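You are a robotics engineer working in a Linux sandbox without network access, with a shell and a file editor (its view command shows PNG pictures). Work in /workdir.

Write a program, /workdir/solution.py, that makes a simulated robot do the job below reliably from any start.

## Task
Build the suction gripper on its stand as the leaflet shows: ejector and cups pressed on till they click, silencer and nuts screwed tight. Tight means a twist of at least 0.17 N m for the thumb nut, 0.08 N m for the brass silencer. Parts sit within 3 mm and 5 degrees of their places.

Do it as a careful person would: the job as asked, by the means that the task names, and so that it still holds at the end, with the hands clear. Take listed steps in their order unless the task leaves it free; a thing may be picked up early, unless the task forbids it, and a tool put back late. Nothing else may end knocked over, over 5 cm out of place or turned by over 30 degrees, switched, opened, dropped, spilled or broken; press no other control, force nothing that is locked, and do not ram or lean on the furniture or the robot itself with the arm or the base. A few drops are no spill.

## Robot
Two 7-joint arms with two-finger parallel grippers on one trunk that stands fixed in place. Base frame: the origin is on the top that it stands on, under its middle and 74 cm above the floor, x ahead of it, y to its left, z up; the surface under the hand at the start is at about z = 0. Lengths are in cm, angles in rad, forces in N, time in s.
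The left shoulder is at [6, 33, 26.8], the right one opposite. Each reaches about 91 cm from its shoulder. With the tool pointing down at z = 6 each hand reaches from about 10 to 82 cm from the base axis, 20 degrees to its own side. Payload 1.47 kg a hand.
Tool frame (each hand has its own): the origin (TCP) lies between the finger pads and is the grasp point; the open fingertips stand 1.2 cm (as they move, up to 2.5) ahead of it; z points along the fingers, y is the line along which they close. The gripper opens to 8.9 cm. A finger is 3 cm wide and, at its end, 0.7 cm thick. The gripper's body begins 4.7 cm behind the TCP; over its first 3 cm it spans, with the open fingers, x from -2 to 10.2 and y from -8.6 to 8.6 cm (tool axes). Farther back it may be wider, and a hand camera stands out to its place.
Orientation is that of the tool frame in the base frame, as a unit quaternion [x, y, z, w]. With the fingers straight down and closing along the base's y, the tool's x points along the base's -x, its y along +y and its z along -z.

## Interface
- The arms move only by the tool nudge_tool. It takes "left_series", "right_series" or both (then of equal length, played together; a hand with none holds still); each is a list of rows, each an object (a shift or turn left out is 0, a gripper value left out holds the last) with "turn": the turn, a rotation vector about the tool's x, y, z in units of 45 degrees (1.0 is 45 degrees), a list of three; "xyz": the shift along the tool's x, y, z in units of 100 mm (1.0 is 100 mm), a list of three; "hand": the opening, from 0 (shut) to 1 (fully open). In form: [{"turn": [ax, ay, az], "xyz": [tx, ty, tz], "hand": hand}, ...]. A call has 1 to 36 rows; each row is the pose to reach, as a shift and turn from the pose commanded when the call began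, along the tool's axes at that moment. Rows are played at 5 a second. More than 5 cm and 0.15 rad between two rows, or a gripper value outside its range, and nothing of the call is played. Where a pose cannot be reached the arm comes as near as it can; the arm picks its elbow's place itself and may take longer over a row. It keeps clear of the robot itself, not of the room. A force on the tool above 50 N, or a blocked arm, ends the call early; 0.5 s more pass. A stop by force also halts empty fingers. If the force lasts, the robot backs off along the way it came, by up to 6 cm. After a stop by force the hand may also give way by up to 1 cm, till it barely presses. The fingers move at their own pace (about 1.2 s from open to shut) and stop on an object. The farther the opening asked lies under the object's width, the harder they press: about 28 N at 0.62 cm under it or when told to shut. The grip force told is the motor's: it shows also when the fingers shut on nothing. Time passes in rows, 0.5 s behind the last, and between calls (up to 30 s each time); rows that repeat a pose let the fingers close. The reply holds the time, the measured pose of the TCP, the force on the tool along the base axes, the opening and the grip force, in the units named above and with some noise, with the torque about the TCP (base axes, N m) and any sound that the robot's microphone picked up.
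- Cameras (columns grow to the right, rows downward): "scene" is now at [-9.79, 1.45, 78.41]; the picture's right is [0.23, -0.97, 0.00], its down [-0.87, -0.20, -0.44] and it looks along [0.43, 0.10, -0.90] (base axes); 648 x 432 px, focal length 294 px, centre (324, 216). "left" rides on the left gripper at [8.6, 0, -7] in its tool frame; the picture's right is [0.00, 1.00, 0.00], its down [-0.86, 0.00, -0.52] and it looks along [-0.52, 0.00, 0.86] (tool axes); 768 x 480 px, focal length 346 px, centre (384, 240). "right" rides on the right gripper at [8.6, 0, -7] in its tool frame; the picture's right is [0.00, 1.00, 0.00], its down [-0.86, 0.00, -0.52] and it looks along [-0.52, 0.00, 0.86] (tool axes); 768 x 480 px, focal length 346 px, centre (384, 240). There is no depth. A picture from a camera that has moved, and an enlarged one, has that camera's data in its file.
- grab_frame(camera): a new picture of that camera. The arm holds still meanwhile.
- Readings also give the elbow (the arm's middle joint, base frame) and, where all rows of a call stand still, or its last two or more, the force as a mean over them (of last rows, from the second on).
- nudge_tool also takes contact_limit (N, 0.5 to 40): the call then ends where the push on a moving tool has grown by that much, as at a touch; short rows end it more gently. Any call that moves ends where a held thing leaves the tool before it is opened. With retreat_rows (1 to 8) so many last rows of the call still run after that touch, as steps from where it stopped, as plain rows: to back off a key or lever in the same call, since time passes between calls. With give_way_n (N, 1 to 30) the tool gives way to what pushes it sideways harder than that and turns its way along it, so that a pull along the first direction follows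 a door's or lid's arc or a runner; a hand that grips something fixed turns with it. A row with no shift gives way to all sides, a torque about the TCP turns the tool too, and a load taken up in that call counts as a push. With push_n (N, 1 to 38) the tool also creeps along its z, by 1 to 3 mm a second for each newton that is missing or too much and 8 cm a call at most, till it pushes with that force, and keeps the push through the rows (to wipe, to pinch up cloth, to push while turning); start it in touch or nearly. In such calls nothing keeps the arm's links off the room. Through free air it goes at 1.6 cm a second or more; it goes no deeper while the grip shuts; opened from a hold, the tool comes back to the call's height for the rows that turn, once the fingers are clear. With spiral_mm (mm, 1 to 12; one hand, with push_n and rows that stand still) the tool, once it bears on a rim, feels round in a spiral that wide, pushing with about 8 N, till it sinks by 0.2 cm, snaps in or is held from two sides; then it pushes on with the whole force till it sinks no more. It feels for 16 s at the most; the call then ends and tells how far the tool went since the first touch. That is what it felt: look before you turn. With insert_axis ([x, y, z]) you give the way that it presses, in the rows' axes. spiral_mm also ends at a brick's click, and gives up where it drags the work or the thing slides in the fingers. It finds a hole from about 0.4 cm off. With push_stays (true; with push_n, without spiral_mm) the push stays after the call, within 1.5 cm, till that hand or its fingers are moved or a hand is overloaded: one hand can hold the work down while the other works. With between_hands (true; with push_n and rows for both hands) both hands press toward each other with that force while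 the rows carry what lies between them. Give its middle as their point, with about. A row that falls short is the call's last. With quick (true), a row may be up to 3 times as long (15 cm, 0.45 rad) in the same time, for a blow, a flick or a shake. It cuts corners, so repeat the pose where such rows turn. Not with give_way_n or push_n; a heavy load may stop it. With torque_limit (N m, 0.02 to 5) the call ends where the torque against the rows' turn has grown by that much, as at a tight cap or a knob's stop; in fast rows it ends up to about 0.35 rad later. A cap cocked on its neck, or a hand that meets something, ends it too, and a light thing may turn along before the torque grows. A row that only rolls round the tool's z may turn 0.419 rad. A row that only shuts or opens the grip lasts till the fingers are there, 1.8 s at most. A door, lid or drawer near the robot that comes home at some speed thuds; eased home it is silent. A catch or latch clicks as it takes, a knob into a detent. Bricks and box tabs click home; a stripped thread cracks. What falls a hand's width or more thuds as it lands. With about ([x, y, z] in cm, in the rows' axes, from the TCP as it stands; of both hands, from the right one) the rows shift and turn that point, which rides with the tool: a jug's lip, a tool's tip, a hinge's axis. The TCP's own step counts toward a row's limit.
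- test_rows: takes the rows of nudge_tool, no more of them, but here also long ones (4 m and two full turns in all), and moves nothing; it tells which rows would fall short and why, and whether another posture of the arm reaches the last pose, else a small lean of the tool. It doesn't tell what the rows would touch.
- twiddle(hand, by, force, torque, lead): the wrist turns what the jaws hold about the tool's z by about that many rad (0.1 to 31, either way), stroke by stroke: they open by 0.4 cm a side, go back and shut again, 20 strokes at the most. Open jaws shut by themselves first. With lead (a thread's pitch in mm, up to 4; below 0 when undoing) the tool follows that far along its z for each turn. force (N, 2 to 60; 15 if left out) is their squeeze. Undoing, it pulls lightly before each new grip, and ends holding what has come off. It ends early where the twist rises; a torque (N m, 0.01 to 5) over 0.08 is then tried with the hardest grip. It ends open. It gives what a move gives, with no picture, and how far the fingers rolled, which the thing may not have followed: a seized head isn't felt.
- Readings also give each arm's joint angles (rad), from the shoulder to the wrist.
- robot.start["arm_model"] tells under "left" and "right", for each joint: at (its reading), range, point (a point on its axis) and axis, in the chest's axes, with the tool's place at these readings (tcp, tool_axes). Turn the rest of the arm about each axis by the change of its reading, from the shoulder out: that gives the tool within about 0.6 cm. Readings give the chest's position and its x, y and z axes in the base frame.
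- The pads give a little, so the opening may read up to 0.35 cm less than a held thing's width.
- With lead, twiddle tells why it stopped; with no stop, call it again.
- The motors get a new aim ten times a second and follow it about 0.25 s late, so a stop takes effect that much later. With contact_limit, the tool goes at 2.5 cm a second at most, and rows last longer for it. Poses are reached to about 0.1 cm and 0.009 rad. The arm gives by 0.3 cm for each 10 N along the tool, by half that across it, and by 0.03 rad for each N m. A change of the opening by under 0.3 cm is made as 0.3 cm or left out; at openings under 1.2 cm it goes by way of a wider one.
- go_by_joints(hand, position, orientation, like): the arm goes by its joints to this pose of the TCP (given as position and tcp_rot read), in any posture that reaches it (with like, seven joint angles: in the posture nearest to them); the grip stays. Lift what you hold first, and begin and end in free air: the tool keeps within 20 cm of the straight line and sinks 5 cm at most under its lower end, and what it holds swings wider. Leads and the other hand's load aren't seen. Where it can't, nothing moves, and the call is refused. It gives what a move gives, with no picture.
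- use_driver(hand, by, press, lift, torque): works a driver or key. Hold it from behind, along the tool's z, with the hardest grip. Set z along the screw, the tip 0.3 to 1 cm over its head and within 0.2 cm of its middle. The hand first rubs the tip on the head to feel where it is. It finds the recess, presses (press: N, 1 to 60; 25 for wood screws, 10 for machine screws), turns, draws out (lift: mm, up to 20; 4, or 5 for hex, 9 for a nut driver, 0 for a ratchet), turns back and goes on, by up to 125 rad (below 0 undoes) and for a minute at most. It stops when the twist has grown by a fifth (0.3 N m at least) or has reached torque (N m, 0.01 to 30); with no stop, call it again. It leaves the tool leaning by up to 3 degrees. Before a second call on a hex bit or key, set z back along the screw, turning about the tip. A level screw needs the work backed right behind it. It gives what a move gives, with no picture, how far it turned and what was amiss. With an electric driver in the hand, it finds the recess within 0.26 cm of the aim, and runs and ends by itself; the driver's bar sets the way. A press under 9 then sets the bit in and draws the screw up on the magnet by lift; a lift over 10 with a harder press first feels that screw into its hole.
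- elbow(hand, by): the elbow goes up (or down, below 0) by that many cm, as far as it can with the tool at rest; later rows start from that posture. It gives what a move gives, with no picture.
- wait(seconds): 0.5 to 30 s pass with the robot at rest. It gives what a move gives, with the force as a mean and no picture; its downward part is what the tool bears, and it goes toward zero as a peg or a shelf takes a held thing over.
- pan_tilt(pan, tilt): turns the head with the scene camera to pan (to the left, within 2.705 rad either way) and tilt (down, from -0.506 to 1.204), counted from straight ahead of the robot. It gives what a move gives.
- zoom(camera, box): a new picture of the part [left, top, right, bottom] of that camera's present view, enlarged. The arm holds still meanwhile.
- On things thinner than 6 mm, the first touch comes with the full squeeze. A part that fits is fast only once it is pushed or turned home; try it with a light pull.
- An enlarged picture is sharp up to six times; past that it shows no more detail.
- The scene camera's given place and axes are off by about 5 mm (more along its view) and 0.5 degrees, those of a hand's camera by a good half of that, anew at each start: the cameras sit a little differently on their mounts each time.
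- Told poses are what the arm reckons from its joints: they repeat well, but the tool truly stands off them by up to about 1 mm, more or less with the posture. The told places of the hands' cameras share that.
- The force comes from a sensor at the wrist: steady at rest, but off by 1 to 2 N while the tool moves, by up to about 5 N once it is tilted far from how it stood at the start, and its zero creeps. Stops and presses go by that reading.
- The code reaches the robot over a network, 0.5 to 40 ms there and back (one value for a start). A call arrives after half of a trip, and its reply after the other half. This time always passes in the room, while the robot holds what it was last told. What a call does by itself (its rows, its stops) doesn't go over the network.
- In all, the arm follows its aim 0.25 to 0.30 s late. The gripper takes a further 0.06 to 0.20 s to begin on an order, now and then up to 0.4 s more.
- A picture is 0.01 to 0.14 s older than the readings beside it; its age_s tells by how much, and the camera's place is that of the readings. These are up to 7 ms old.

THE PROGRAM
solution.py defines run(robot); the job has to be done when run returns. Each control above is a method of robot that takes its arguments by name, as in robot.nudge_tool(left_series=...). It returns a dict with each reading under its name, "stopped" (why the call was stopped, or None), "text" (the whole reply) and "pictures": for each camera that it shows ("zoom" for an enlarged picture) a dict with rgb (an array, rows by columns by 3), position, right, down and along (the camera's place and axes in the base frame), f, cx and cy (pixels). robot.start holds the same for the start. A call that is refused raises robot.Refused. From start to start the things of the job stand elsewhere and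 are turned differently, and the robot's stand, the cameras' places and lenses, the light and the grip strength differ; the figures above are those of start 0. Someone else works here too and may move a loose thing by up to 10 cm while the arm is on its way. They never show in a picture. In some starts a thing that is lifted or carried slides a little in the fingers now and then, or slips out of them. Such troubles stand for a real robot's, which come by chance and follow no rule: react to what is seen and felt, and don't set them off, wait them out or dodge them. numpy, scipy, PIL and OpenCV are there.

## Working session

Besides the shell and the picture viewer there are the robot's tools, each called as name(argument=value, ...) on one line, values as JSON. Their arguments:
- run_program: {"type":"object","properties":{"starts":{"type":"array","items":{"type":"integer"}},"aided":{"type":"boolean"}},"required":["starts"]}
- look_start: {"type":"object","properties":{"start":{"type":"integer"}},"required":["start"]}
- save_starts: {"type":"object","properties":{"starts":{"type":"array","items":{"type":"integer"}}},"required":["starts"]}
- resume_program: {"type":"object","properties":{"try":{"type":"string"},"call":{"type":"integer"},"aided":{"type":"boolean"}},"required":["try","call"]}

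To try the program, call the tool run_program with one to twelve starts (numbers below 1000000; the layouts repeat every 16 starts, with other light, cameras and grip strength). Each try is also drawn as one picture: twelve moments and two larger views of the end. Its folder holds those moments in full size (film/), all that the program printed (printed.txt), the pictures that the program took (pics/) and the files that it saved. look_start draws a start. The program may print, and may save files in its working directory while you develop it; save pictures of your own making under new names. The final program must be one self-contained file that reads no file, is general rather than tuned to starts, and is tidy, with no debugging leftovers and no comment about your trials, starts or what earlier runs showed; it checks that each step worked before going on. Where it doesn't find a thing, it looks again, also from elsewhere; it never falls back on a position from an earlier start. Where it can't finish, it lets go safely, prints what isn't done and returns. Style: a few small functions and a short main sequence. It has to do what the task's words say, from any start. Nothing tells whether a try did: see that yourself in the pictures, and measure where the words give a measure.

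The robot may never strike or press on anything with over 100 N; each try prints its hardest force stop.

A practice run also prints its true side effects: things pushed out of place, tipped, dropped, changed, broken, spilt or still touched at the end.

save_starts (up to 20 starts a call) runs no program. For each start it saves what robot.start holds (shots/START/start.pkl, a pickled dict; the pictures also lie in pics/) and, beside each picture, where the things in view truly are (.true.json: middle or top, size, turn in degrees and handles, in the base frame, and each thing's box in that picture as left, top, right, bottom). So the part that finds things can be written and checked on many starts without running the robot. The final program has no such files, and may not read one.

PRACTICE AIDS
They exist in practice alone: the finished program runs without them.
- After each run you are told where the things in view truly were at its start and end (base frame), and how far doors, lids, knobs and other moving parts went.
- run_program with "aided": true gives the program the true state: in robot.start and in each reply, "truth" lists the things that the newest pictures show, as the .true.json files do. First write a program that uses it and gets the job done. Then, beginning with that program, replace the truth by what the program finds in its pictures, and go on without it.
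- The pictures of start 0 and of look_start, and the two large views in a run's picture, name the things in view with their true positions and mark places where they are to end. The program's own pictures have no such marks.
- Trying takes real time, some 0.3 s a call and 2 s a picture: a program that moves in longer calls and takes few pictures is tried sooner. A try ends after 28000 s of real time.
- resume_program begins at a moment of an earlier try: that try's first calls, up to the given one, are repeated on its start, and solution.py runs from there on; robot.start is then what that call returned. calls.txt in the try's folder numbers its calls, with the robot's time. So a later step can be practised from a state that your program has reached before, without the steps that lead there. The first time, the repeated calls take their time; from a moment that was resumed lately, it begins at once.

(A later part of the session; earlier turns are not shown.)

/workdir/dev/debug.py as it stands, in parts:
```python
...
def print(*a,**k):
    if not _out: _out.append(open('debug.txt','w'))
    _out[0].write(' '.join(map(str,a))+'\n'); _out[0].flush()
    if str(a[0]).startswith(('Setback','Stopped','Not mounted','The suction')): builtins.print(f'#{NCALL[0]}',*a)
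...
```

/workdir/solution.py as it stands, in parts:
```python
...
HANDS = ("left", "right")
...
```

```bash
cd /workdir/dev; cat s9*.py; cat debug.py chaos.py
```

```text
# ---------------------------------------------------------------- mounting

TRIES = 8
RAISED = [np.r_[0, 0, z, 0, 0, 0] for z in (0.5, 1)]


def seat_as_seen(bench, seat, view):
    """The seat's pose, from where the picture shows the thing that the part goes on."""
    host, T = (seat.guide.part, seat.guide.T) if seat.guide else (bench.stand, FLAT)
    view = with_screens(view, all_but(bench, host))
    seen, share, _ = refine(host.kind.shape, bench.stand.T @ T, [view], (0.3, 0.3, 0.03, 0.001, 0.001, 0.02), CLOSE, nudges=SIDEWAYS)
    if share < 0.2:
        raise Trouble(f"the {host.kind.name} is not seen in its place")
    return seen @ inv(T) @ seat.T


def is_on(part, goal, above):
    """Whether the part stands straight at the goal or no more than so far above it."""
    off = (part.T - goal)[:3, 3]
    return np.linalg.norm(off[:2]) < 0.3 and -0.3 < off[2] < above and degrees_between(part.T[:3, 2], Z) < 5


def hover(bench, hand, seat):
    """Brings the held part over its seat; gives the pose that the part is to end in."""
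    angle = next(landings(bench, hand, hand.hold, seat, hand.width), None)
    if angle is None:
        raise Trouble(f"the {seat.kind.name} cannot be brought to its seat")
    goal = bench.stand.T @ seat.T @ turn(Z, angle)
    come_to(bench, hand, pose((seat.kind.entry + 1.5) * Z) @ goal @ inv(hand.hold), goal @ inv(hand.hold))
    view = hand.look(np.r_[hand.part.cloud, ball(goal[:3, 3], 3.5)])
    check_hold(hand, view)
    return seat_as_seen(bench, seat, view) @ turn(Z, angle)


def lower(hand, goal, feel):
    """Lowers the held part till it touches; if it catches, or if asked to, feels for the way in."""
    part, tool = hand.part, goal @ inv(hand.hold)
    hand.reach(pose((part.kind.entry + 0.2) * Z) @ tool, pace=0.5)
    touched = hand.move(pose(-0.6 * Z) @ tool, pace=0.12, contact_limit=4)
    if touched and (feel or (part.T - goal)[2, 3] > part.kind.proud):
        hand.play(STILL, push_n=8, spiral_mm=4, insert_axis=list(-hand.T[2, :3]))
        check_hold(hand, hand.look(ball(part.middle, part.kind.shape.radius + 1)))


def press(hand, force):
    """Pushes the held part down; tells whether it has clicked home or at least withstands a light pull."""
    up = hand.T[2, :3]
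    hand.play(np.zeros((10, 6)), push_n=force, insert_axis=list(-up))
    for _ in range(14):
        borne = hand.read("force")[2]
        if hand.clicked or borne < -3:
            return True
        hand.play([np.r_[(0.08 + 0.025 * max(borne, 0)) * up, 0, 0, 0]] * 2)
    return False


def put_on(bench, hand, seat):
    """Sets the held part on its seat and, if it is a push fit, presses it home; gives the pose that it is to end in."""
    part, kind, goal = hand.part, seat.kind, bench.stand.T @ seat.T
    for again in (False, True):
        hand.clicked = False
        if again or not is_on(part, goal, kind.proud):
            goal = hover(bench, hand, seat)
            seat.part = part
            lower(hand, goal, feel=again)
        if hand.clicked or is_on(part, goal, kind.proud):
            if not kind.push or press(hand, kind.push + 6 * again):
                return goal
    raise Trouble(f"the {kind.name} does not go onto its seat")


def screw(hand):
    """Turns the held part tight, with the hand set on its axis."""
    kind, height = hand.part.kind, next(grips(hand.part.kind.top_grips)).tool[2, 3]
    across = unit(hand.T[:3, 1] * (1, 1, 0))
    centred = pose(hand.part.T[:3, 3] + height * Z, np.c_[np.cross(Z, across), across, -Z])
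    if np.linalg.norm(between(hand.T, centred) / (0.2, 0.2, 0.3, 0.04, 0.04, 1)) > 1:
        let_go(hand)
        hand.reach(centred, pace=0.5)
    hand.part = None
    for _ in range(5):
        stopped = hand.call("twiddle", hand=hand.name, by=31, torque=kind.twist, lead=1.0)["stopped"]
        if stopped or (centred - hand.T)[2, 3] > kind.proud + 0.3:
            break
    if "torque asked for" not in str(stopped):
        raise Trouble(f"the {kind.name} did not get tight")


def look_on_seat(bench, hand, seat, goal):
    """Measures how the part stands on its seat."""
    part = seat.part
    view = with_screens(hand.look(ball(goal[:3, 3], part.kind.shape.radius + 2.5)), all_but(bench, part))
    part.T, _, score = refine(part.kind.shape, goal, [view], (0.15, 0.15, 0.3, 0.03, 0.03, 0.03), CLOSE, nudges=RAISED)
    if score < 1:
        seat.part = None
        raise Lost(f"the {part.kind.name} is not on its seat")


def grip_again(bench, seat):
    """Takes hold of the part that was left on its seat; gives the hand."""
    part = seat.part
    part.T = bench.stand.T @ seat.T
    for hand, grip in workable(bench, part, grips(part.kind.top_grips[:3]), bench.hands):
        come_to(bench, hand, backed(part.T @ grip.tool), part.T @ grip.tool, grip.width + 3)
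        look_on_seat(bench, hand, seat, part.T)
        close_on(hand, part, grip)
        hand.lay = FLAT
        return hand
    raise Trouble(f"there is no room to grip the {part.kind.name} on its seat")


def mount(bench, seat):
    """One step of the leaflet: fetches the part, sets it on, makes it fast and looks at the result."""
    hand = grip_again(bench, seat) if seat.part else fetch(bench, seat)
    part, goal = hand.part, put_on(bench, hand, seat)
    if part.kind.twist:
        screw(hand)
    else:
        let_go(hand)
    hand.move(backed(hand.T, 5), pace=1)
    look_on_seat(bench, hand, seat, goal)
    if not is_on(part, goal, 0.3):
        raise Trouble(f"the {part.kind.name} does not sit in its place")
    part.T, part.loose = bench.stand.T @ seat.T, False


# ---------------------------------------------------------------- the job

def free_hands(bench, seats):
    for hand in bench.hands:
        if hand.part:
            for seat in seats:
                seat.part = None if seat.part is hand.part and not hand.shut else seat.part
            set_down(bench, hand)


def keep_trying(bench, seats, task, *arguments):
    """Does the task; after a setback it frees the hands, looks over the bench and starts on it again."""
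    for bench.setbacks in range(TRIES):
        try:
            free_hands(bench, seats)
            if bench.setbacks and task is not get_to_know and not any(seat.part and seat.part.loose for seat in seats):
                survey(bench)
            return task(bench, *arguments)
        except Trouble as trouble:
            print(f"Setback: {trouble}.")
    raise Trouble("too many setbacks")


def withdraw(bench):
    """Lowers whatever is still held till it touches, lets go and takes the hands away."""
    for hand in bench.hands:
        with suppress(Trouble):
            if hand.part:
                hand.move(pose(-hand.part.cloud[:, 2].min() * Z) @ hand.T, pace=1, contact_limit=3)
                let_go(hand)
        with suppress(Trouble):
            if bench.stand:
                park(bench, hand)


def run(robot):
    bench, seats = Bench(robot), leaflet_steps()
    try:
        keep_trying(bench, seats, get_to_know)
        keep_trying(bench, seats, clear_round_stand, seats)
        for seat in seats:
            keep_trying(bench, seats, mount, seat)
    except Trouble as trouble:
        print(f"Stopped: {trouble}.")
        with suppress(Trouble):
            free_hands(bench, seats)
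    withdraw(bench)
    left = [seat.kind.name for seat in seats if not seat.part or seat.part.loose]
    print("Not mounted: " + ", ".join(left) if left else "The suction gripper is built.")


# ---- development only
import pickle, time, functools, builtins
np.set_printoptions(precision=2, suppress=True, linewidth=200)
LOG=[]; NCALL=[0]; _out=[]
def print(*a,**k):
    if not _out: _out.append(open('debug.txt','w'))
    _out[0].write(' '.join(map(str,a))+'\n'); _out[0].flush()
    if str(a[0]).startswith(('Setback','Stopped','Not mounted','The suction')): builtins.print(f'#{NCALL[0]}',*a)
class Spy:
    def __init__(s,r): s.r=r; s.start=r.start; s.Refused=r.Refused
    def __getattr__(s,k):
        def f(**a):
            NCALL[0]+=1
            try: r=getattr(s.r,k)(**a)
            except s.Refused as e:
                NCALL[0]-=1; print('   REFUSED',k,a.get('hand'),np.array(a.get('position',0)),np.array(a.get('like',0)),e); raise
            n=a.get('hand') or ('left' if 'left_series' in a else 'right')
            if k=='zoom': LOG.append(dict(r['pictures']['zoom'],hand=a['camera'],call=NCALL[0]))
            elif k not in('pan_tilt','grab_frame'):
                opt={q:v for q,v in a.items() if q not in('insert_axis','left_series','right_series','position','orientation','like','hand')}
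                extra=[l for l in r['text'].split('\n') if not l.startswith(('left_','right_','time_s','chest','head pan','stopped')) and 'joints allow' not in l and l.strip()]
                print(f"   #{NCALL[0]} {r['time_s']:.0f}s {k[:5]} {n[0]} {opt or ''} p{r[n+'_position']} F{r[n+'_force']} gap {r[n+'_finger_gap']}/{r[n+'_finger_force']}",(r['stopped'] or '').split('; the commanded')[0].replace('the force on the tool changed by as much as was asked','TOUCH'),' | '.join(extra)[:420])
            return r
        return f
def trace(name,fmt):
    g=globals(); f=g[name]
    @functools.wraps(f)
    def w(*a,**k):
        t=time.process_time()
        try: r=f(*a,**k)
        except Trouble as e: print(f'{name} TROUBLE {e}'); raise
        print(f'{name}:',fmt(r,*a,**k),f'({time.process_time()-t:.1f}s)'); return r
    g[name]=w
def ptxt(T): return f"{T[:3,3]} yaw {np.degrees(np.arctan2(T[1,0],T[0,0])):.1f} tilt {degrees_between(T[:3,2],Z):.1f}"
def btxt(A,B): b=between(A,B); return f"{b[:3]} {np.degrees(b[3:]).round(1)}"
_adjust=adjust; LAST=[None]
def adjust(*a):
    LAST[0]=_adjust(*a); return LAST[0]
trace('find',lambda r,kind,*a:f"{kind.name} "+'; '.join(f"{s:.1f} {t.middle.round(1)} t{degrees_between(t.T[:3,2],Z):.0f}" for s,t in r[:kind.count+1]))
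trace('calibrate',lambda r,c,v,st,*a:f"{c.name} n{len(v)} mount {btxt(FLAT,c.mount)} stand {ptxt(st.T)} share {LAST[0][1]:.2f}")
_refine=refine; FIT=[None]
def refine(shape,T,views,spread,reaches,axes=np.eye(3),nudges=(),costs=0):
    r=_refine(shape,T,views,spread,reaches,axes,nudges,costs)
    if len(nudges) or reaches is CLOSE:
        F=pose(apply(T,shape.middle),axes); FIT[0]=f"{btxt(FLAT,inv(F)@r[0]@inv(T)@F)} share {r[1]:.2f} score {r[2]:.1f} pic {len(LOG)-1}"
        FITS.append(dict(kind=[k.name for k in (*PARTS,STAND) if k.shape is shape][0],T=T,pic=len(LOG)-1,spread=spread,axes=axes,nudges=nudges,res=r,camera=views[0].camera,mount=views[0].mount,tool=getattr(views[0],'tool',None),
            screens=[(([k.name for k in (*PARTS,STAND,HOLDER,LEAFLET,POST) if k.shape is s] or [s.__dict__])[0],W) for s,W in views[0].screens]))
    return r
FITS=[]
trace('check_hold',lambda r,h,v:f"{h.part.kind.name} {FIT[0]}")
trace('seat_as_seen',lambda r,*a:FIT[0])
trace('look_on_seat',lambda r,*a:FIT[0])
trace('lower',lambda r,h,g,feel:f'{is_on(h.part,g,h.part.kind.proud)} off {(h.part.T-g)[:3,3]}')
trace('press',lambda r,*a:r)
trace('look_at',lambda r,b,h,p:f"{r} {ptxt(p.T)} pic {len(LOG)-1}")

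def snapshot(bench,seats):
    th=bench.things
    D=dict(things=[(t.kind.name,t.T,t.loose) for t in th],hands=[dict(h.__dict__,robot=None,reading=None,linkage=h.linkage.__dict__,camera=cam_state(h.camera),part=th.index(h.part) if h.part else None) for h in bench.hands],head=cam_state(bench.head),seats=[th.index(s.part) if s.part else None for s in seats],call=NCALL[0])
    pickle.dump(D,open(f'state_{NCALL[0]}.pkl','wb'))
def cam_state(c): return dict(c.__dict__,robot=None,first=dict(f=c.first.f,centre=c.first.centre))
def restore(robot,D):
    def obj(cls,d,**k): o=cls.__new__(cls); o.__dict__.update(d); o.__dict__.update(k); return o
    cam=lambda d: obj(Camera,d,robot=robot,first=obj(View,d['first']))
    K={k.name:k for k in (*PARTS,STAND,HOLDER,LEAFLET,POST)}
    th=[Thing(K[n],T,l) for n,T,l in D['things']]
    H=[obj(Hand,d,robot=robot,reading=robot.start,linkage=obj(Linkage,d['linkage']),camera=cam(d['camera']),part=None if d['part'] is None else th[d['part']]) for d in D['hands']]
    for h in H: h.home=pose((36, h.side * 46, 60)) @ turn(Z, -h.side * 90) @ DOWN; h.home_q=h.linkage.turned_out(h.home,h.side); h.keep_out=h.linkage.keep_out(h.home_q); h.clicked=False
    b=obj(Bench,dict(hands=H,head=cam(D['head']),things=th,leaflet=th[3],stand=th[4],setbacks=0,doubts=[])); NCALL[0]=D['call']
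    seats=leaflet_steps()
    for s,i in zip(seats,D.get('seats',[])): s.part=None if i is None else th[i]
    return b,seats

_keep=keep_trying; BENCH=[None]
def keep_trying(bench,seats,task,*a):
    BENCH[0]=bench; print('=====',task.__name__,getattr(getattr(a and a[0],'kind',None),'name',''),f'cpu {time.process_time():.0f}s'); snapshot(bench,seats); return _keep(bench,seats,task,*a)
def dump():
    b=BENCH[0]; pickle.dump(LOG,open('log.pkl','wb'))
    pickle.dump(dict(fits=FITS,white=b and {c.name:c.white for c in (b.head,*[h.camera for h in b.hands])}),open('fits.pkl','wb'))
_run=run
def run(robot):
    try: _run(Spy(robot))
    finally: dump()

# ---- development only: drops parts on purpose
import os
RNG=np.random.default_rng(int.from_bytes(os.urandom(4),'little')); DROPS={}; P_DROP=0.3
_go=Hand.go
def go(self,T,q):
    part=self.part
    if part and not self.shut and DROPS.get(part.kind.name,0)<(2 if part.kind is CUP else 1) and RNG.random()<P_DROP:
        DROPS[part.kind.name]=DROPS.get(part.kind.name,0)+1
        f=RNG.choice([0,0.5,0.75,0.9,1]); m=self.q+f*(q-self.q)
        if f: _go(self,self.linkage.forward(m)[0],m)
        self.part=None; self.grip(self.width+0.6); self.part=part
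        builtins.print(f'#{NCALL[0]} DROP {part.kind.name} at {part.middle.round(0)}')
        self.grip(0)
    return _go(self,T,q)
Hand.go=go
```

```bash
cd /workdir/dev; cat s1*.py s2*.py s3*.py s4*.py
```

```text
# ---------------------------------------------------------------- shapes

BLUE, RED, BRASS, DARK, LIGHT, STEEL = range(6)


def disc(x=0.0, y=0.0, sides=24, phase=0.0):
    """An outline is its corners and the ways that they move as it grows."""
    a = (np.arange(sides) + phase) * 2 * np.pi / sides
    return np.tile([x, y], (sides, 1)), np.c_[np.cos(a), np.sin(a)]


def outline(corners):
    corners = np.array(corners, float)
    after = unit(np.roll(corners, -1, 0) - corners) @ [[0, -1], [1, 0]]
    before = np.roll(after, 1, 0)
    return corners, (after + before) / (1 + (after * before).sum(1, keepdims=True))


def rect(half_x, half_y, x=0.0, y=0.0, key=0.0):
    corners = [(half_x, half_y), (-half_x, half_y), (-half_x, -half_y)]
    corners += [(half_x - key, -half_y), (half_x, key - half_y)] if key else [(half_x, -half_y)]
    return outline(np.array(corners) + (x, y))


class Shape:
    """Triangles and edge points of pieces (outline, profile of (growth, z), colour[, colour on top])."""

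    def __init__(self, pieces, spacing):
        triangles, colours, edges = [], [], []
        for (corners, ways), profile, *colour in pieces:
            rings = [np.c_[corners + grow * ways, np.full(len(ways), z)] for grow, z in profile]
            V = np.array([0 * rings[0] + rings[0].mean(0), *rings, 0 * rings[-1] + rings[-1].mean(0)])
            W = np.roll(V, -1, 1)
            N = unit(np.cross(W[1:] - V[:-1], V[1:] - W[:-1]))
            bands = np.concatenate([np.stack([V[:-1], W[:-1], W[1:]], 2), np.stack([V[:-1], W[1:], V[1:]], 2)], 1)
            triangles.append(bands.reshape(-1, 3, 3))
            colours.append(np.repeat([colour[0]] * len(profile) + [colour[-1]], bands.shape[1]))
            edges.append(np.stack([V[1:-1], W[1:-1], N[:-1], N[1:]], 2).reshape(-1, 4, 3))
            edges.append(np.stack([V[1:-2], V[2:-1], np.roll(N, 1, 1)[1:-1], N[1:-1]], 2).reshape(-1, 4, 3))
        triangles, edges = np.concatenate(triangles), np.concatenate(edges)
        area = np.linalg.norm(np.cross(triangles[:, 1] - triangles[:, 0], triangles[:, 2] - triangles[:, 0]), axis=1)
        self.triangles, self.colours = triangles[area > 1e-6], np.concatenate(colours)[area > 1e-6]
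        self.corners = np.unique(self.triangles.reshape(-1, 3), axis=0)
        self.middle = (self.corners.min(0) + self.corners.max(0)) / 2
        self.radius = np.linalg.norm(self.corners - self.middle, axis=1).max()
        self.mark_edges(edges, spacing)
        self.cloud = self.cover(max(0.3, 1.5 * spacing))

    def mark_edges(self, edges, spacing):
        way = edges[:, 1] - edges[:, 0]
        length = np.linalg.norm(way, axis=1)
        counts = np.maximum(1, np.round(length / spacing)).astype(int)
        i = np.repeat(np.arange(len(edges)), counts)
        along = np.concatenate([(np.arange(n) + 0.5) / n for n in counts])
        self.points, self.tangents = edges[i, 0] + along[:, None] * way[i], unit(way)[i]
        self.lengths, self.normals = (length / counts)[i], edges[i, 2:]
        self.sharp = (self.normals[:, 0] * self.normals[:, 1]).sum(1) < 0.85

    def cover(self, spacing):
        """Points all over the surface, about that far apart."""
        points = [self.corners, self.points]
        for a, b, c in self.triangles:
            n = int(max(np.linalg.norm(b - a), np.linalg.norm(c - a)) / spacing * 1.5) + 2
            u, v = np.mgrid[:n, :n].reshape(2, -1, 1) / (n - 1)
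            points.append((a + u * (b - a) + v * (c - a))[(u + v)[:, 0] <= 1])
        points = np.concatenate(points)
        return points[np.unique(np.floor(points / spacing), axis=0, return_index=True)[1]]

    def cast(self, T, rays):
        """Depth and colour where the camera's rays first meet the shape at T (camera frame); -1 for none."""
        depth, colour = np.full(len(rays), np.inf), np.full(len(rays), -1)
        middle = apply(T, self.middle)
        near = np.nonzero(middle @ middle - (unit(rays) @ middle) ** 2 < self.radius ** 2)[0]
        if len(near):
            a, b, c = apply(T, self.triangles).transpose(1, 0, 2)
            normal = np.cross(b - a, c - a)
            offset = (normal * a).sum(1)
            front = np.nonzero(offset < 0)[0]
            sides = [np.cross(p[front], q[front]).T for p, q in ((a, b), (b, c), (c, a))]
            for some in np.array_split(near, len(near) // 1000 + 1):
                ray, face = np.nonzero(np.all([rays[some] @ side <= 0 for side in sides], axis=0))
                ray, face = some[ray], front[face]
                depths = offset[face] / (rays[ray] * normal[face]).sum(1)
                order = np.argsort(-depths)
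                depth[ray[order]], colour[ray[order]] = depths[order], self.colours[face[order]]
        return depth, colour

    def edges_seen(self, T):
        """Indices of the outline and crease points that the camera sees."""
        facing = ((self.points - inv(T)[:3, 3])[:, None] * self.normals).sum(2) < 0
        i = np.nonzero(np.where(self.sharp, facing.any(1), facing[:, 0] != facing[:, 1]))[0]
        p = apply(T, self.points[i])
        return i[self.cast(T, p / p[:, 2:])[0] > p[:, 2] - 0.04]


# ---------------------------------------------------------------- the kit (z up as built, z = 0 at the foot)

@dataclass(eq=False)
class Kind:
    name: str
    shape: Shape
    cue: int                # the colour by which it is first noticed
    rests: list             # the ways it can lie: (turn, the turn about z after which it looks the same)
    sure: float = 3         # the least score of a find that is believed
    cue_z: float = 1        # how high that colour shows
    floors: tuple = ()      # faces that parts may lie on: (half length, half width, height)
    count: int = 1
    turns: tuple = (0,)     # the turns about its own z that leave it the same
    top_grips: tuple = ()   # grips from above: (point between the pads, closing axes, width)
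    low_grips: tuple = ()   # grips that leave room for a grip from above
    odd_grips: tuple = ()   # further grips that will do to carry it to a free place
    entry: float = 0        # how far it goes into or over its seat
    proud: float = 0        # how far it may stand above its place once it has entered
    give: float = 0         # how far it may squash in a grip
    twist: float = 0        # the torque that it is screwed tight with
    push: float = 0         # the force that it is pressed home with


@dataclass(eq=False)
class Thing:
    kind: Kind
    T: np.ndarray
    loose: bool = True

    @property
    def middle(self):
        return apply(self.T, self.kind.shape.middle)

    @property
    def cloud(self):
        return apply(self.T, self.kind.shape.cloud)


PLATE_Z, STUD_Y, BAR_Z, BARB_X, COLLAR_Z, PORT_X, PORT_Z = 6.2, 6.4, 1.39, 5.0, 4.4, 1.3, 2.7
FLAT, ANY_TURN = np.eye(4), tuple(range(0, 360, 15))
ACROSS = [turn(Z, a)[:3, 1] for a in range(0, 180, 15)]

STAND = Kind("stand", Shape([
    (rect(5.5, 6.5), [(-0.3, 0), (0, 0.3), (0, 0.7), (-0.3, 1)], BLUE),
    (disc(), [(2.3, 1), (2.3, 4.2)], BLUE),
    (disc(), [(3.15, 4.2), (3.15, 5)], STEEL),
    (rect(3.2, 8.5), [(-0.2, 5), (0, 5.2), (0, 6), (-0.2, PLATE_Z)], STEEL),
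    (rect(2.235, 0.935, key=0.52), [(0.24, PLATE_Z), (0.24, 6.8), (0, 6.8), (0, 6.201)], DARK, STEEL),
    *[(disc(s * 1.1), [(0.28, 6.202), (0.28, 6.204)], DARK) for s in (1, -1)],
    *[(disc(0, s * STUD_Y), [(0.3, PLATE_Z), (0.3, 8.6), (0.2, 8.7)], STEEL) for s in (1, -1)],
    *[(disc(s * 4.3, t * 5.3, 12), [(0.48, 1), (0.45, 1.15)], STEEL) for s, t in product((1, -1), repeat=2)],
], 0.3), BLUE, [(FLAT, 360)], sure=1.5, cue_z=0.5, floors=[(5.5, 6.5, 1), (3.2, 8.5, PLATE_Z)])

HOLDER = Kind("holder", Shape([
    (rect(8.5, 8), [(0, 0), (0, 0.65), (-0.15, 0.8)], DARK),
    (disc(5.7, 2, 8, 0.5), [(0.78, 0.8), (0.78, 1.4), (0.55, 1.4), (0.55, 0.81)], DARK),
    (rect(2.28, 1, -2.75, -5.5, 0.55), [(0.2, 0.8), (0.2, 1.15), (0, 1.15), (0, 0.81)], DARK),
    *[(disc(x, y, 8), [(0.22, 0.8), (0.22, 1.25)], LIGHT) for x, y in product((-5.5, 0), (0, 5))],
], 0.4), DARK, [(FLAT, 360)], sure=1.5, floors=[(8.5, 8, 0.8)])

LEAFLET = Kind("leaflet", Shape([(outline([(-9, 0), (9, 0), (4.5, 26.5)]), [(0, -21), (0, 21)], STEEL)], 0.8),
               LIGHT, [(turn(X, 90), 360)], sure=0.6, cue_z=13)

EJECTOR = Kind("ejector", Shape([
    (rect(2.2, 0.9, key=0.5), [(-0.08, 0), (0, 0.08), (0, 0.65)], DARK),
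    (rect(2.6, 1.1), [(-0.1, 0.65), (0, 0.75), (0, 1.95), (-0.1, 2.05)], LIGHT),
    (disc(PORT_X, 0, 8, 0.5), [(0.86, 2.05), (0.86, PORT_Z), (0.64, PORT_Z), (0.52, 2.56), (0.52, 2.06)], STEEL, DARK),
    (rect(0.7, 0.82, -1.5), [(0, 2.05), (0, 2.07)], DARK),
], 0.12), DARK, [(turn(axis, a), 360) for axis, a in ((X, 90), (X, -90), (X, 0), (Y, 90), (Y, -90), (Y, -168))], sure=3.5,
    top_grips=[((x, 0, 1.55), [Y], 2.2) for x in (0, 0.9, -0.9)],
    low_grips=[((0, 0, 1.35), [X], 5.2), *[((x, 0, 1.35), [Y], 2.2) for x in (2, -2)]],
    odd_grips=[((-0.5, 0, 1.03), [Z], 2.7)], entry=0.6, proud=0.35, push=32)

SILENCER = Kind("silencer", Shape([
    (disc(), [(0.34, 0), (0.44, 0.1), (0.44, 0.6)], BRASS),
    (disc(sides=6), [(0.825, 0.6), (0.925, 0.7), (0.925, 1), (0.825, 1.1)], BRASS),
    (disc(), [(0.8, 1.1), (0.8, 2.6), (0.68, 2.8)], BRASS),
], 0.1), BRASS, [(turn(X, 90), 360), (turn(X, 180), 60), (FLAT, 60)], sure=2.5, turns=ANY_TURN,
    top_grips=[((0, 0, 2.3), ACROSS, 1.6)],
    low_grips=[((0, 0, 0.95), ACROSS, 1.85)],
    odd_grips=[((0, 0, 1.4), [Z], 2.8)], entry=0.6, proud=0.46, twist=0.12)

ARM = Kind("cup arm", Shape([
    (rect(6.1, 0.79), [(0, 0), (0, BAR_Z)], RED),
    (disc(), [(0.365, BAR_Z), (0.365, BAR_Z + 0.002)], DARK),
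    *[piece for s in (1, -1) for piece in (
        (disc(s * BARB_X, sides=6), [(0.67, BAR_Z), (0.67, 1.77)], STEEL),
        (disc(s * BARB_X, sides=12), [(0.3, 1.77), (0.3, 4.15)], STEEL),
        (disc(s * BARB_X, sides=16), [(0.55, 4.15), (0.64, 4.23), (0.64, 4.32), (0.55, COLLAR_Z), (0.29, COLLAR_Z),
                                      (0.29, 4.92), (0.18, 5.1)], BRASS))],
], 0.2), RED, [(FLAT, 180), (turn(X, 92), 360)], sure=2, count=2, turns=(0, 180),
    top_grips=[((x, 0, 1), [Y], 1.6) for x in (0, 1.5, -1.5, 3, -3, 4.5, -4.5)],
    low_grips=[((x, 0, 0.7), [Z], 1.4) for x in (2.6, -2.6)], entry=2.5, proud=0.2)

NUT = Kind("thumb nut", Shape([
    (disc(), [(0.33, 0.4), (0.33, 0), (0.69, 0), (0.69, 0.5), (1.205, 0.5), (1.205, 1.5), (0.33, 1.5), (0.33, 1)], DARK),
], 0.1), DARK, [(FLAT, 1), (turn(X, 180), 1), (turn(X, 90), 360)], sure=4, count=2, turns=ANY_TURN,
    top_grips=[((0, 0, 1.15), ACROSS, 2.4)],
    low_grips=[((0, 0, 0.05), ACROSS, 1.4)],
    odd_grips=[((0, 0, 0.75), [Z], 1.5)], entry=1.1, proud=0.8, twist=0.25)

CUP = Kind("suction cup", Shape([
    (disc(), [(0.3, 0.33), (0.43, 0), (0.69, 0), (0.69, 0.88), (1.055, 1.05), (0.78, 1.33), (1.055, 1.55), (0.78, 1.8),
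              (1.11, 2.2), (0.19, 1.95), (0.19, 1.6)], BLUE, DARK),
], 0.1), BLUE, [(FLAT, 1), (turn(X, 180), 1), (turn(X, 88), 360), (turn(X, 70), 360)], sure=2.2, count=4, turns=ANY_TURN,
    top_grips=[((0, 0, 1.7), ACROSS, 2.2)],
    low_grips=[((0, 0, 0.4), ACROSS, 1.4)],
    odd_grips=[((0, 0, 1.1), [Z], 2.2)], entry=0.7, proud=0.5, give=0.8, push=25)

PARTS = (ARM, CUP, SILENCER, NUT, EJECTOR)      # the easiest to see first


@dataclass(eq=False)
class Seat:
    """Where a part belongs, in the stand's frame; the guide is the seat of the part that it goes on."""
    kind: Kind
    T: np.ndarray
    guide: "Seat" = None
    part: Thing = None


def leaflet_steps():
    ejector = Seat(EJECTOR, pose(PLATE_Z * Z))
    silencer = Seat(SILENCER, ejector.T @ pose((PORT_X, 0, PORT_Z - SILENCER.entry)), ejector)
    arms = [Seat(ARM, pose((0, side * STUD_Y, PLATE_Z))) for side in (1, -1)]
    nuts = [Seat(NUT, arm.T @ pose(BAR_Z * Z)) for arm in arms]
    cups = [Seat(CUP, arm.T @ pose((end * BARB_X, 0, COLLAR_Z)), arm) for arm in arms for end in (1, -1)]
    return [ejector, silencer, *arms, *nuts, *cups]

# ---------------------------------------------------------------- seeing

class View:
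    """A picture, with its camera's pose as told and the shapes known to stand in the way."""

    def __init__(self, picture, white, mount=np.eye(4)):
        self.rgb = picture["rgb"].astype(np.float32) / np.float32(white)
        self.f, self.centre = picture["f"], np.array([picture["cx"], picture["cy"]]) - 0.5
        axes = np.c_[picture["right"], picture["down"], picture["along"]]
        self.told = pose(picture["position"], Rotation.from_matrix(axes).as_matrix())
        self.mount = mount
        self.screens, self.blurs = [], {}
        self.news = np.ones((*self.rgb.shape[:2], 6), np.uint8)      # 0 where a known thing has that colour

    def expect(self, shape, T):
        """Notes a known shape: what it hides, and where its colours show."""
        self.screens.append((shape, T))
        corners = apply(inv(self.camera) @ T, shape.triangles)
        for colour in set(shape.colours):
            mask = np.ones(self.rgb.shape[:2], np.uint8)
            for triangle in self.pixels(corners[(shape.colours == colour) & (corners[..., 2] > 0.5).all(1)]).astype(np.int32):
                cv2.fillConvexPoly(mask, triangle, 0)
            self.news[..., min(colour, LIGHT)] *= cv2.erode(mask, np.ones((7, 7)))

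    @property
    def camera(self):
        return self.told @ self.mount

    @property
    def bare(self):
        view = copy(self)
        view.screens = []
        return view

    def pixels(self, points):
        return self.f * points[..., :2] / points[..., 2:] + self.centre

    def rays(self, pixels):
        return np.c_[(pixels - self.centre) / self.f, np.ones(len(pixels))]

    def shows(self, points):
        """Which points of the camera's frame are in the picture and not behind a screen."""
        uv = self.pixels(points)
        ok = (points[:, 2] > 1) & (uv > 3).all(1) & (uv < np.array(self.rgb.shape[1::-1]) - 4).all(1)
        for shape, T in self.screens:
            ok &= shape.cast(inv(self.camera) @ T, points / points[:, 2:])[0] > points[:, 2]
        return ok

    def blurred(self, sigma):
        sigma = 2 ** (round(2 * np.log2(max(sigma, 1))) / 2)
        if sigma not in self.blurs:
            self.blurs = dict([*self.blurs.items()][-1:])
            self.blurs[sigma] = cv2.GaussianBlur(cv2.log(self.rgb + 0.2), (0, 0), sigma)
        return self.blurs[sigma]

    def edges(self, shape, T):
        """Index, pixel, picture normal and length (cm across the view) of the shape's visible edge points."""
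        i = shape.edges_seen(T)
        i = i[self.shows(apply(T, shape.points[i]))]
        p = apply(T, shape.points[i])
        uv = self.pixels(p)
        way = (self.pixels(p + 0.01 * shape.tangents[i] @ T[:3, :3].T) - uv) * 100 * p[:, 2:] / self.f
        return i, uv, unit(way) @ [[0, 1], [-1, 0]], shape.lengths[i] * np.linalg.norm(way, axis=1)

    def match(self, shape, T, reach):
        """For each visible edge point, the best edge of the picture within reach (cm) and its weight."""
        i, uv, normal, length = self.edges(shape, T)
        if len(i) == 0:
            return i, uv, normal, length, length
        reach = max(3.0, reach * self.f / apply(T, shape.middle)[2])
        sigma, across = max(1.0, reach / 8), np.linspace(-reach, reach, 25)
        spots = uv[:, None] + across[:, None] * normal[:, None]

        def read(shift):
            q = (spots + sigma * shift[:, None]).astype(np.float32)
            return cv2.remap(self.blurred(sigma), q[..., 0], q[..., 1], cv2.INTER_LINEAR, None, cv2.BORDER_REPLICATE)

        side = normal @ [[0, 1], [-1, 0]]
        a, b, c, d = (read(s * normal + 1.5 * t * side) for s, t in product((1, -1), repeat=2))
        rise = np.linalg.norm(a + b - c - d, axis=2) - np.linalg.norm(a - b + c - d, axis=2)
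        peak = (rise[:, 1:-1] >= rise[:, :-2]) & (rise[:, 1:-1] > rise[:, 2:])
        strength = np.maximum(rise[:, 1:-1] - 0.03, 0) * peak
        strength = strength / (strength + 0.12)
        k = (strength * np.exp(-1.5 * (across[1:-1] / reach) ** 2)).argmax(1)
        row = np.arange(len(i))
        lo, mid, hi = (rise[row, k + j] for j in range(3))
        found = across[k + 1] + np.clip((hi - lo) / (4 * mid - 2 * lo - 2 * hi + 1e-9), -1, 1) * reach / 12
        return i, uv + found[:, None] * normal, normal, length, strength[row, k]


def adjust(shape, views, place, spread, reaches):
    """Finds the numbers x for which the shape's edges meet those of the pictures.

    place(x) gives the shape's pose in each view's camera frame, spread how far each number may be from 0.
    Returns x, the share of the edges that were met, and their length beyond what chance would meet."""
    x = np.zeros(len(spread))
    for reach in reaches:
        matches = [view.match(shape, T, reach) for view, T in zip(views, place(x))]
        length, strength = (np.concatenate([m[k] for m in matches]) for k in (3, 4))

        def misses(x):
            points = [apply(T, shape.points[m[0]]) for T, m in zip(place(x), matches)]
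            return np.concatenate([((v.pixels(p) - m[1]) * m[2]).sum(1) * p[:, 2] / v.f
                                   for v, p, m in zip(views, points, matches)])

        miss = misses(x)
        J = np.array([(misses(x + d) - miss) / 1e-4 for d in 1e-4 * np.eye(len(x))]).T
        change = 0 * x
        for width in reach * np.array([1, 0.5, 0.3, 0.25]):
            near = 1 / (1 + ((miss + J @ change) / width) ** 2)
            weighted = J.T * length * strength * near ** 2 / width ** 2
            change = -np.linalg.solve(weighted @ J + np.diag(np.power(spread, -2.0)), weighted @ miss + x / spread / spread)
        x = x + change
    met = (length * strength * near).sum()
    return x, met / (length.sum() + 1e-9), met - 0.2 * length.sum()



def ramp(values, none, full):
    return np.clip((values - none) / (full - none), 0, 1)


def colour_shares(rgb):
    """How well each pixel goes with BLUE, RED, BRASS, DARK, LIGHT and STEEL, from 0 to 1."""
    r, g, b = np.moveaxis(rgb, -1, 0) / (rgb.sum(-1) + 0.3)
    blue, red = ramp(b - r, 0.08, 0.18), ramp(r - g, 0.14, 0.24)
    brass = ramp(g - b, 0.03, 0.09) * (1 - red)
    grey, level = 1 - np.maximum.reduce([blue, red, brass]), rgb.mean(-1)
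    return np.stack([blue, red, brass, grey * ramp(level, 0.7, 0.5), grey * ramp(level, 0.45, 0.65), grey / 2], -1)


def colour_votes(rgb, news):
    """How much each pixel speaks for or against each colour; a colour that known things have there is no news."""
    return np.minimum(2 * colour_shares(rgb) - 1, news) * (2, 3, 2, 2, 1, 0.5)


def ground_height(ground, points):
    """The height of the table, holder or stand under each point."""
    height = np.zeros(points.shape[:-1])
    for thing in ground:
        local = apply(inv(thing.T), points)
        for half_x, half_y, z in thing.kind.floors:
            over = (np.abs(local[..., :2]) < (half_x - 0.25, half_y - 0.25)).all(-1) & (local[..., 2] > z - 1.3)
            height[over] = np.maximum(height[over], z)
    return height


def settle(shape, T, eye, ground):
    """Shifts the pose along the line of sight till the shape rests on what is under it."""
    slide = np.linspace(-2.5, 2.5, 251)[:, None] * unit(apply(T, shape.middle) - eye)
    corners = apply(T, shape.corners)
    points = slide[:, None] + corners[corners[:, 2] < corners[:, 2].min() + 1.2]
    air = (points[..., 2] - ground_height(ground, points)).min(1)
    return pose(slide[np.argmin(20 * np.abs(air) + np.linalg.norm(slide, axis=1))]) @ T


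def refine(shape, T, views, spread, reaches, axes=np.eye(3), nudges=(), costs=0):
    """Fits a pose by shifts and turns about the axes, starting from T and from each nudge off it.

    Gives the pose, the share of its edges that were met and its score; shifts and turns may have costs."""
    frame, fits = pose(apply(T, shape.middle), axes), []
    for nudge in (np.zeros(6), *nudges):
        def moved(x):
            return frame @ step(nudge + x) @ inv(frame) @ T

        x, share, surplus = adjust(shape, views, lambda x: [inv(v.camera) @ moved(x) for v in views], np.array(spread), reaches)
        score = surplus / shape.radius + sum(colour_score(v, shape, moved(x)) for v in views)
        fits.append((score - np.sum(costs * np.abs(nudge + x)), moved(x), share, score))
    return max(fits, key=lambda fit: fit[0])[1:]


def colour_samples(view, shape, T):
    """Pixels spread over the shape at T (camera frame), its colours there and the area of each, in radii squared."""
    middle = apply(T, shape.middle)
    spots = middle + np.c_[np.mgrid[-10:11, -10:11].reshape(2, -1).T, np.zeros(441)] * shape.radius / 8
    rays = spots / spots[:, 2:]
    depth, colour = shape.cast(T, rays)
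    i = np.nonzero(colour >= 0)[0]
    i = i[view.shows(rays[i] * depth[i, None])]
    return view.pixels(rays[i]), colour[i], 1 / 64


def within(points, zone):
    return ((points > zone[0]) & (points < zone[1])).all(1)


def cue_spots(kind, view, ground, zone):
    """Places in the zone (low corner, high corner) that show the kind's colour, the clearest first, with the floor's height."""
    pixels = view.f * kind.shape.radius * view.camera[2, 2] / -view.camera[2, 3]
    stride = int(np.clip(pixels / 6, 1, 12))
    v, u = np.mgrid[:view.rgb.shape[0]:stride, :view.rgb.shape[1]:stride]
    rgb, news = (cv2.resize(np.float32(image), u.shape[::-1], interpolation=cv2.INTER_AREA)
                 for image in (view.rgb, view.news[..., kind.cue]))

    def spread(values, radii):
        return cv2.GaussianBlur(np.ascontiguousarray(values), (0, 0), np.clip(radii * pixels / stride, 0.3, 30))

    cue = colour_shares(rgb)[..., kind.cue] * (0.2 + 0.8 * news)
    if kind is EJECTOR:
        level = rgb.mean(2)
        cue = cue + ramp(level / cv2.morphologyEx(level, cv2.MORPH_OPEN, np.ones((int(abs(pixels) / stride) + 2,) * 2)), 1.2, 2)
    clear = np.where(spread(cue, 0.3) > 0.06, 1 + spread(cue, 0.3) - spread(cue, 1), 0)
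    order = np.argsort(-clear, axis=None)[:(clear > 0).sum()]
    rays = view.rays(np.c_[u.flat[order], v.flat[order]] + stride / 2) @ view.camera[:3, :3].T
    eye, spots = view.camera[:3, 3], []
    for level in sorted({0, *(floor[2] for thing in ground for floor in thing.kind.floors)}):
        points = eye + rays * (level + kind.cue_z - eye[2]) / np.minimum(rays[:, 2:], -0.1)
        ok = (ground_height(ground, points) == level) & within(points, zone)
        ok[ok] = view.shows(apply(inv(view.camera), points[ok]))
        spots += [(rank, points[rank], level) for rank in np.nonzero(ok)[0]]
    return [spot[1:] for spot in sorted(spots, key=lambda spot: spot[0])]


def patch_round(view, middle, scale):
    """Maps of the edges in eight directions and of the colours, 101 pixels wide, round a pixel of the picture."""
    def cut(image):
        return cv2.warpAffine(image, np.c_[scale * np.eye(2), 50 - scale * middle], (101, 101), borderMode=cv2.BORDER_REPLICATE)

    rgb = cut(cv2.GaussianBlur(view.rgb, (0, 0), max(0.3, 0.5 / scale)))
    down, right = np.gradient(cv2.GaussianBlur(np.log(rgb + 0.2), (0, 0), 0.8), axis=(0, 1))
    rise = np.stack([np.linalg.norm(np.cos(a) * right + np.sin(a) * down, axis=2) for a in np.arange(8) * np.pi / 8], 2)
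    rise = np.maximum(rise - np.roll(rise, 4, 2) - 0.008, 0)
    return np.dstack([rise / (rise + 0.04) - 0.3, colour_votes(rgb, cut(view.news))]).astype(np.float32)


def guesses(kind, view, spot, level):
    """The poses near the spot that suit the picture best, out of all the ways that the kind can lie."""
    shape, eye, to_camera = kind.shape, view.camera[:3, 3], inv(view.camera)
    seen = apply(to_camera, spot)
    middle, scale = view.pixels(seen), 20 * seen[2] / (shape.radius * view.f)
    windows = np.lib.stride_tricks.sliding_window_view(patch_round(view, middle, scale), (41, 41), axis=(0, 1))
    found = []
    for rest, period in kind.rests:
        height = level + (apply(rest, shape.middle) - apply(rest, shape.corners))[:, 2].max()

        def lying(ray, yaw):
            return pose(eye + ray * (height - eye[2]) / ray[2]) @ turn(Z, yaw) @ rest @ pose(-shape.middle)

        rated = []
        for yaw in range(0, period, 12 if shape.radius < 4 else 4):
            T = to_camera @ lying(spot - eye, yaw)
            _, edge, normal, length = view.bare.edges(shape, T)
            face, colour, area = colour_samples(view.bare, shape, T)
            u, v = np.clip(np.rint((np.r_[edge, face] - middle) * scale + 30), 0, 60).astype(int).T
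            channel = np.r_[np.rint(np.arctan2(normal[:, 1], normal[:, 0]) * 8 / np.pi).astype(int) % 8, 8 + colour]
            score = np.tensordot(np.r_[length / shape.radius, np.full(len(face), area)], windows[v, u, channel], 1)
            shift = np.array(np.unravel_index(score.argmax(), score.shape))[::-1] - 20
            rated.append((score.max(), yaw, lying(view.camera[:3, :3] @ view.rays((middle + shift / scale)[None])[0], yaw)))
        peaks = [r for k, r in enumerate(rated) if r[0] >= max(rated[k - 1][0], rated[(k + 1) % len(rated)][0])]
        found += sorted(peaks, key=lambda r: -r[0])[:3]
    return [(score, T) for score, _, T in sorted(found, key=lambda r: -r[0])[:4]]


def rate(kind, T, view, ground):
    """Fits a guess to the picture; gives a score and the pose."""
    shape, eye = kind.shape, view.camera[:3, 3]
    fine = max(0.12, 2.5 * np.linalg.norm(apply(T, shape.middle) - eye) / view.f)
    lean = 0.03 if kind in PARTS else 0.002
    T = refine(shape, T, [view], (1, 1, 0.02, lean, lean, 0.2), np.geomspace(max(fine, 0.12 * shape.radius + 0.1), fine, 5))[0]
    T, _, score = refine(shape, settle(shape, T, eye, ground), [view], (1, 1, 0.01, lean, lean, 0.2), [fine])
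    return score, T


def colour_score(view, shape, T):
    uv, colour, area = colour_samples(view, shape, inv(view.camera) @ T)
    u, v = np.rint(uv).astype(int).T
    return area * colour_votes(view.rgb[v, u], view.news[v, u])[np.arange(len(u)), colour].sum()


def overlap(view, thing, other):
    """The share of the thing that the picture would show at the other's place and about its depth."""
    points = apply(inv(view.camera), thing.cloud)
    depth = other.kind.shape.cast(inv(view.camera) @ other.T, points / points[:, 2:])[0]
    return np.mean(np.abs(depth - points[:, 2]) < max(3, other.kind.shape.radius))


def find(kind, views, ground, zone, tries, known=()):
    """Things of that kind in the pictures, other than the known ones, as (score, thing), the best first."""
    found, spacing = [], min(kind.shape.radius, 10)
    for view in views:
        tried = []
        for spot, level in cue_spots(kind, view, ground, zone):
            if len(tried) < tries and all(np.linalg.norm(spot - other) > spacing for other in tried):
                tried.append(spot)
                found += [(*rate(kind, T, view, ground), view) for score, T in guesses(kind, view, spot, level) if score > 0.5 * kind.sure]
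    best = []
    for score, T, view in sorted(found, key=lambda entry: -entry[0]):
        thing = Thing(kind, T, kind not in (STAND, LEAFLET))
        if all(overlap(view, thing, other) < 0.35 for other in (*known, *(other for _, other in best))):
            best.append((score, thing))
    return best
```

```bash
cd /workdir/dev; cat lg.sh lib.py why.py; ls /workdir/runs | tail -30; ls /workdir/runs/027_start64; grep -n "Setback\|=====" /workdir/runs/027_start64/debug.txt | head -40
```

```text
#!/bin/bash
# lg.sh run from to
awk -v a=$2 -v b=$3 '{ if (match($0,/^ +#[0-9]+/)) {n=substr($1,2)+0}; if (n>=a && n<=b) print }' /workdir/runs/$1/debug.txt | sed 's/ ([0-9.]*s)$//; s/{.contact_limit.: \([0-9]*\)}/cl\1/; s/^   //' | cut -c1-${4:-200}
import glob,json,pickle,time,sys,os
for _f in sorted(glob.glob('/workdir/dev/s[0-9]_*.py')): exec(compile(open(_f).read(),_f,'exec'))
from mont import mont
np.set_printoptions(precision=2,suppress=True,linewidth=170)
NAMES={'cup arm':ARM,'thumb nut':NUT,'suction cup':CUP,'vacuum ejector':EJECTOR,'brass silencer':SILENCER,'cup holder':HOLDER,'leaflet':LEAFLET}
def truth(s):
    out={}
    for f in glob.glob(f'/workdir/shots/{s%16}/pics/000_*.true.json'):
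        for t in json.load(open(f))['things']:
            out[(t['name'],round(t['centre'][0]),round(t['centre'][1]))]=t
    return list(out.values())
def draw(view,things,im=None,col=(255,255,0)):
    if im is None: im=np.ascontiguousarray(np.clip(view.rgb*160,0,255).astype(np.uint8))
    for t in things:
        for u,v in view.edges(t.kind.shape,inv(view.camera)@t.T)[1]: im[int(round(v)),int(round(u))]=col
    return im
def survey(s):
    D=pickle.load(open(f'/workdir/runs/009_start{s}/log.pkl','rb'))
    V=[View(p,D['white'][p['hand']]) for p in D['log']]
    for v,p in zip(V,D['log']):
        if p['hand']!='scene':
            lens=pose((8.6,0,-7),np.c_[Y,np.cross(LENS_AXIS,Y),LENS_AXIS]); v.expect(finger_shape(OPEN,.3),v.told@inv(lens))
    return V,D
STARTS=[1,2,3,5,6,7,8,9,10,11,13,14]
class Fake:
    class Refused(Exception): pass
    def __init__(s): s.start={}
def offline(path):
    g={}; src=open('/workdir/dev/debug.py').read(); a=src.index('def restore'); b=src.index('return b,seats')+15
    NCALL=[0]; g=dict(globals(),NCALL=NCALL); exec(src[a:b],g)
    r=Fake(); b,seats=g['restore'](r,pickle.load(open(path,'rb')))
    for h in b.hands:
        q=h.home_q
        r.start.update({h.name+'_position':h.home[:3,3],h.name+'_tcp_rot':Rotation.from_matrix(h.home[:3,:3]).as_quat(),h.name+'_joint angles':q,h.name+'_finger_gap':8.88})
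    return b,seats
from lib import *
from collections import Counter
P={0:'012_start0',10:'012_start10',**{s:f'017_start{s}' for s in (1,2,3,5,6,7)},**{s:f'018_start{s}' for s in (4,8,9,11,13,14,15)}}
def why_arm(bench,hand,q):
    T, balls = hand.linkage.balls(q)
    near, out = np.r_[bench.leaflet.cloud, bench.stand.cloud[::20] + 6 * Z], bench.other(hand).keep_out
    r=[]
    if hand.linkage.strain(q)>=3: r.append('strain%.1f'%hand.linkage.strain(q))
    if balls[:, 0].max() >= bench.leaflet.middle[0] - 4: r.append('wall')
    if balls[:, 2].min() <= 11: r.append('low')
    if cdist(balls, near).min() <= 7: r.append('near')
    d=(cdist(balls, out[:, :3]) - out[:, 3] - 4.4)
    if d.min()<=0: r.append('armout%d/%.1f'%(d.min(0).argmin()//9,d.min()))
    d=cdist(apply(T, HULL), out[:, :3]) - out[:, 3]
    if d.min()<=0: r.append('hullout%d/%.1f'%(d.min(0).argmin()//9,d.min()))
    return r
def why(bench,hand,T):
    qs=hand.linkage.postures(T)
    if not qs: return 'noIK'
    w=[why_arm(bench,hand,q) for q in qs]
    return 'ok' if any(not x for x in w) else ','.join(w[0])
020_start26
020_start29
021_start32
021_start33
021_start34
021_start35
021_start39
021_start40
021_start42
021_start43
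022_start51
022_start52
022_start53
022_start54
022_start57
022_start60
022_start62
022_start63
023_start54
024_start54
025_start54
026_start54
027_start64
027_start65
027_start66
027_start68
027_start69
027_start70
027_start72
027_start73
calls.txt
debug.txt
film
film.png
fits.pkl
log.pkl
pics
printed.txt
solution.py
state_0.pkl
state_37.pkl
1:===== get_to_know  cpu 1s
33:===== clear_round_stand  cpu 71s
47:Setback: the cup arm slipped out of the fingers.
48:Setback: the left arm has no free way.
49:Setback: the left arm has no free way.
50:Setback: the left arm has no free way.
51:Setback: the left arm has no free way.
52:Setback: the left arm has no free way.
53:Setback: the left arm has no free way.
54:Setback: the left arm has no free way.
```

```bash
cd /workdir/dev; ./lg.sh 027_start64 36 60 260; echo; grep -n "Setback\|=====" /workdir/runs/027_start66/debug.txt | head -30; ls /workdir/runs/027_start66
```

```text
#38 98s go_by r  p[35.98, -46.05, 59.97] F[-0.3, -0.2, -0.4] gap 8.88/0.0  
#39 103s go_by l  p[27.59, 32.47, 17.07] F[-0.5, -0.2, 0.0] gap 8.88/0.1  
#40 106s nudge l cl8 p[27.58, 32.58, 9.9] F[-0.1, -0.7, 0.0] gap 4.61/0.1  
find: cup arm 3.4 [24.  31.1  2.6] t1
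look_at: True [24.   31.1   0.06] yaw 22.1 tilt 1.0 pic 15
#42 109s nudge l  p[27.21, 32.39, 7.78] F[-0.5, -0.3, 0.3] gap 3.19/0.1  
#43 112s nudge l cl5 p[25.97, 31.85, 3.08] F[-0.3, -0.5, 0.0] gap 3.19/0.0  
#44 114s nudge l  p[25.97, 31.85, 3.08] F[-0.3, -0.6, 0.1] gap 1.61/27.8  
#45 116s nudge l  p[27.78, 32.57, 9.86] F[-0.3, -0.1, -1.0] gap 1.61/27.9  
#46 118s nudge l  p[27.74, 32.58, 21.63] F[-0.3, -0.2, -1.2] gap 1.61/28.2  
#47 121s go_by l  p[45.45, -18.58, 24.12] F[0.0, -0.6, -1.0] gap 1.61/27.8  
#48 122s nudge l  p[45.47, -18.55, 24.11] F[-0.3, -0.4, -0.2] gap 2.23/0.1  heard: thud
#49 124s nudge l  p[45.47, -18.55, 24.1] F[-0.3, -0.4, -0.1] gap 0.0/20.6  
Setback: the cup arm slipped out of the fingers.
Setback: the left arm has no free way.
Setback: the left arm has no free way.
Setback: the left arm has no free way.
Setback: the left arm has no free way.
Setback: the left arm has no free way.
Setback: the left arm has no free way.
Setback: the left arm has no free way.
Stopped: too many setbacks.
Not mounted: ejector, silencer, cup arm, cup arm, thumb nut, thumb nut, suction cup, suction cup, suction cup, suction cup

1:===== get_to_know  cpu 1s
32:===== clear_round_stand  cpu 70s
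33:===== mount ejector cpu 75s
45:Setback: the ejector slipped out of the fingers.
46:Setback: the right arm has no free way.
47:Setback: the right arm has no free way.
48:Setback: the right arm has no free way.
49:Setback: the right arm has no free way.
50:Setback: the right arm has no free way.
51:Setback: the right arm has no free way.
52:Setback: the right arm has no free way.
calls.txt
debug.txt
film
film.png
fits.pkl
log.pkl
pics
printed.txt
solution.py
state_0.pkl
state_36.pkl
```

```bash
cd /workdir/dev; tail -5 /workdir/runs/027_start64/calls.txt | cut -c1-600; tail -5 /workdir/runs/027_start66/calls.txt | cut -c1-600
```

```text
45 115.7 s nudge_tool
46 118.2 s nudge_tool
47 120.9 s go_by_joints
48 122.3 s nudge_tool
49 123.8 s nudge_tool
42 117.4 s nudge_tool
43 120.5 s nudge_tool
44 122.2 s go_by_joints
45 124.0 s nudge_tool
46 126.0 s nudge_tool
```

```bash
cd /workdir/dev; cat xb.py | head -40; cat > xd.py <<'EOF'

def run(robot):
    import glob
    s=robot.start
    for n in HANDS: builtins.print(n, s[n+'_position'], s[n+'_tcp_rot'], s[n+'_joint angles'], s[n+'_finger_gap'])
EOF
cat s[0-9]_*.py debug.py xd.py > ../solution.py
```

```text
def run(robot):
    robot=Spy(robot)
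    try:
        bench,seats=restore(robot,pickle.load(open('/workdir/runs/022_start54/state_240.pkl','rb'))); BENCH[0]=bench
        seats[8].part.loose=True
        keep_trying(bench,seats,mount,seats[8])
        seats[7].part.loose=True
        keep_trying(bench,seats,mount,seats[7])
        global check_hold
        good=check_hold; n=[0]
        def bad(hand,view):
            good(hand,view)
            if hand.T[2,2]<-0.99 and hand.T[2,3]<18 and not n[0]:
                n[0]=1; hand.hold=pose((-0.6,0,0.6))@hand.hold; hand.part.T=hand.T@hand.hold
        check_hold=bad
        keep_trying(bench,seats,mount,seats[9]); withdraw(bench)
    finally: dump()
```

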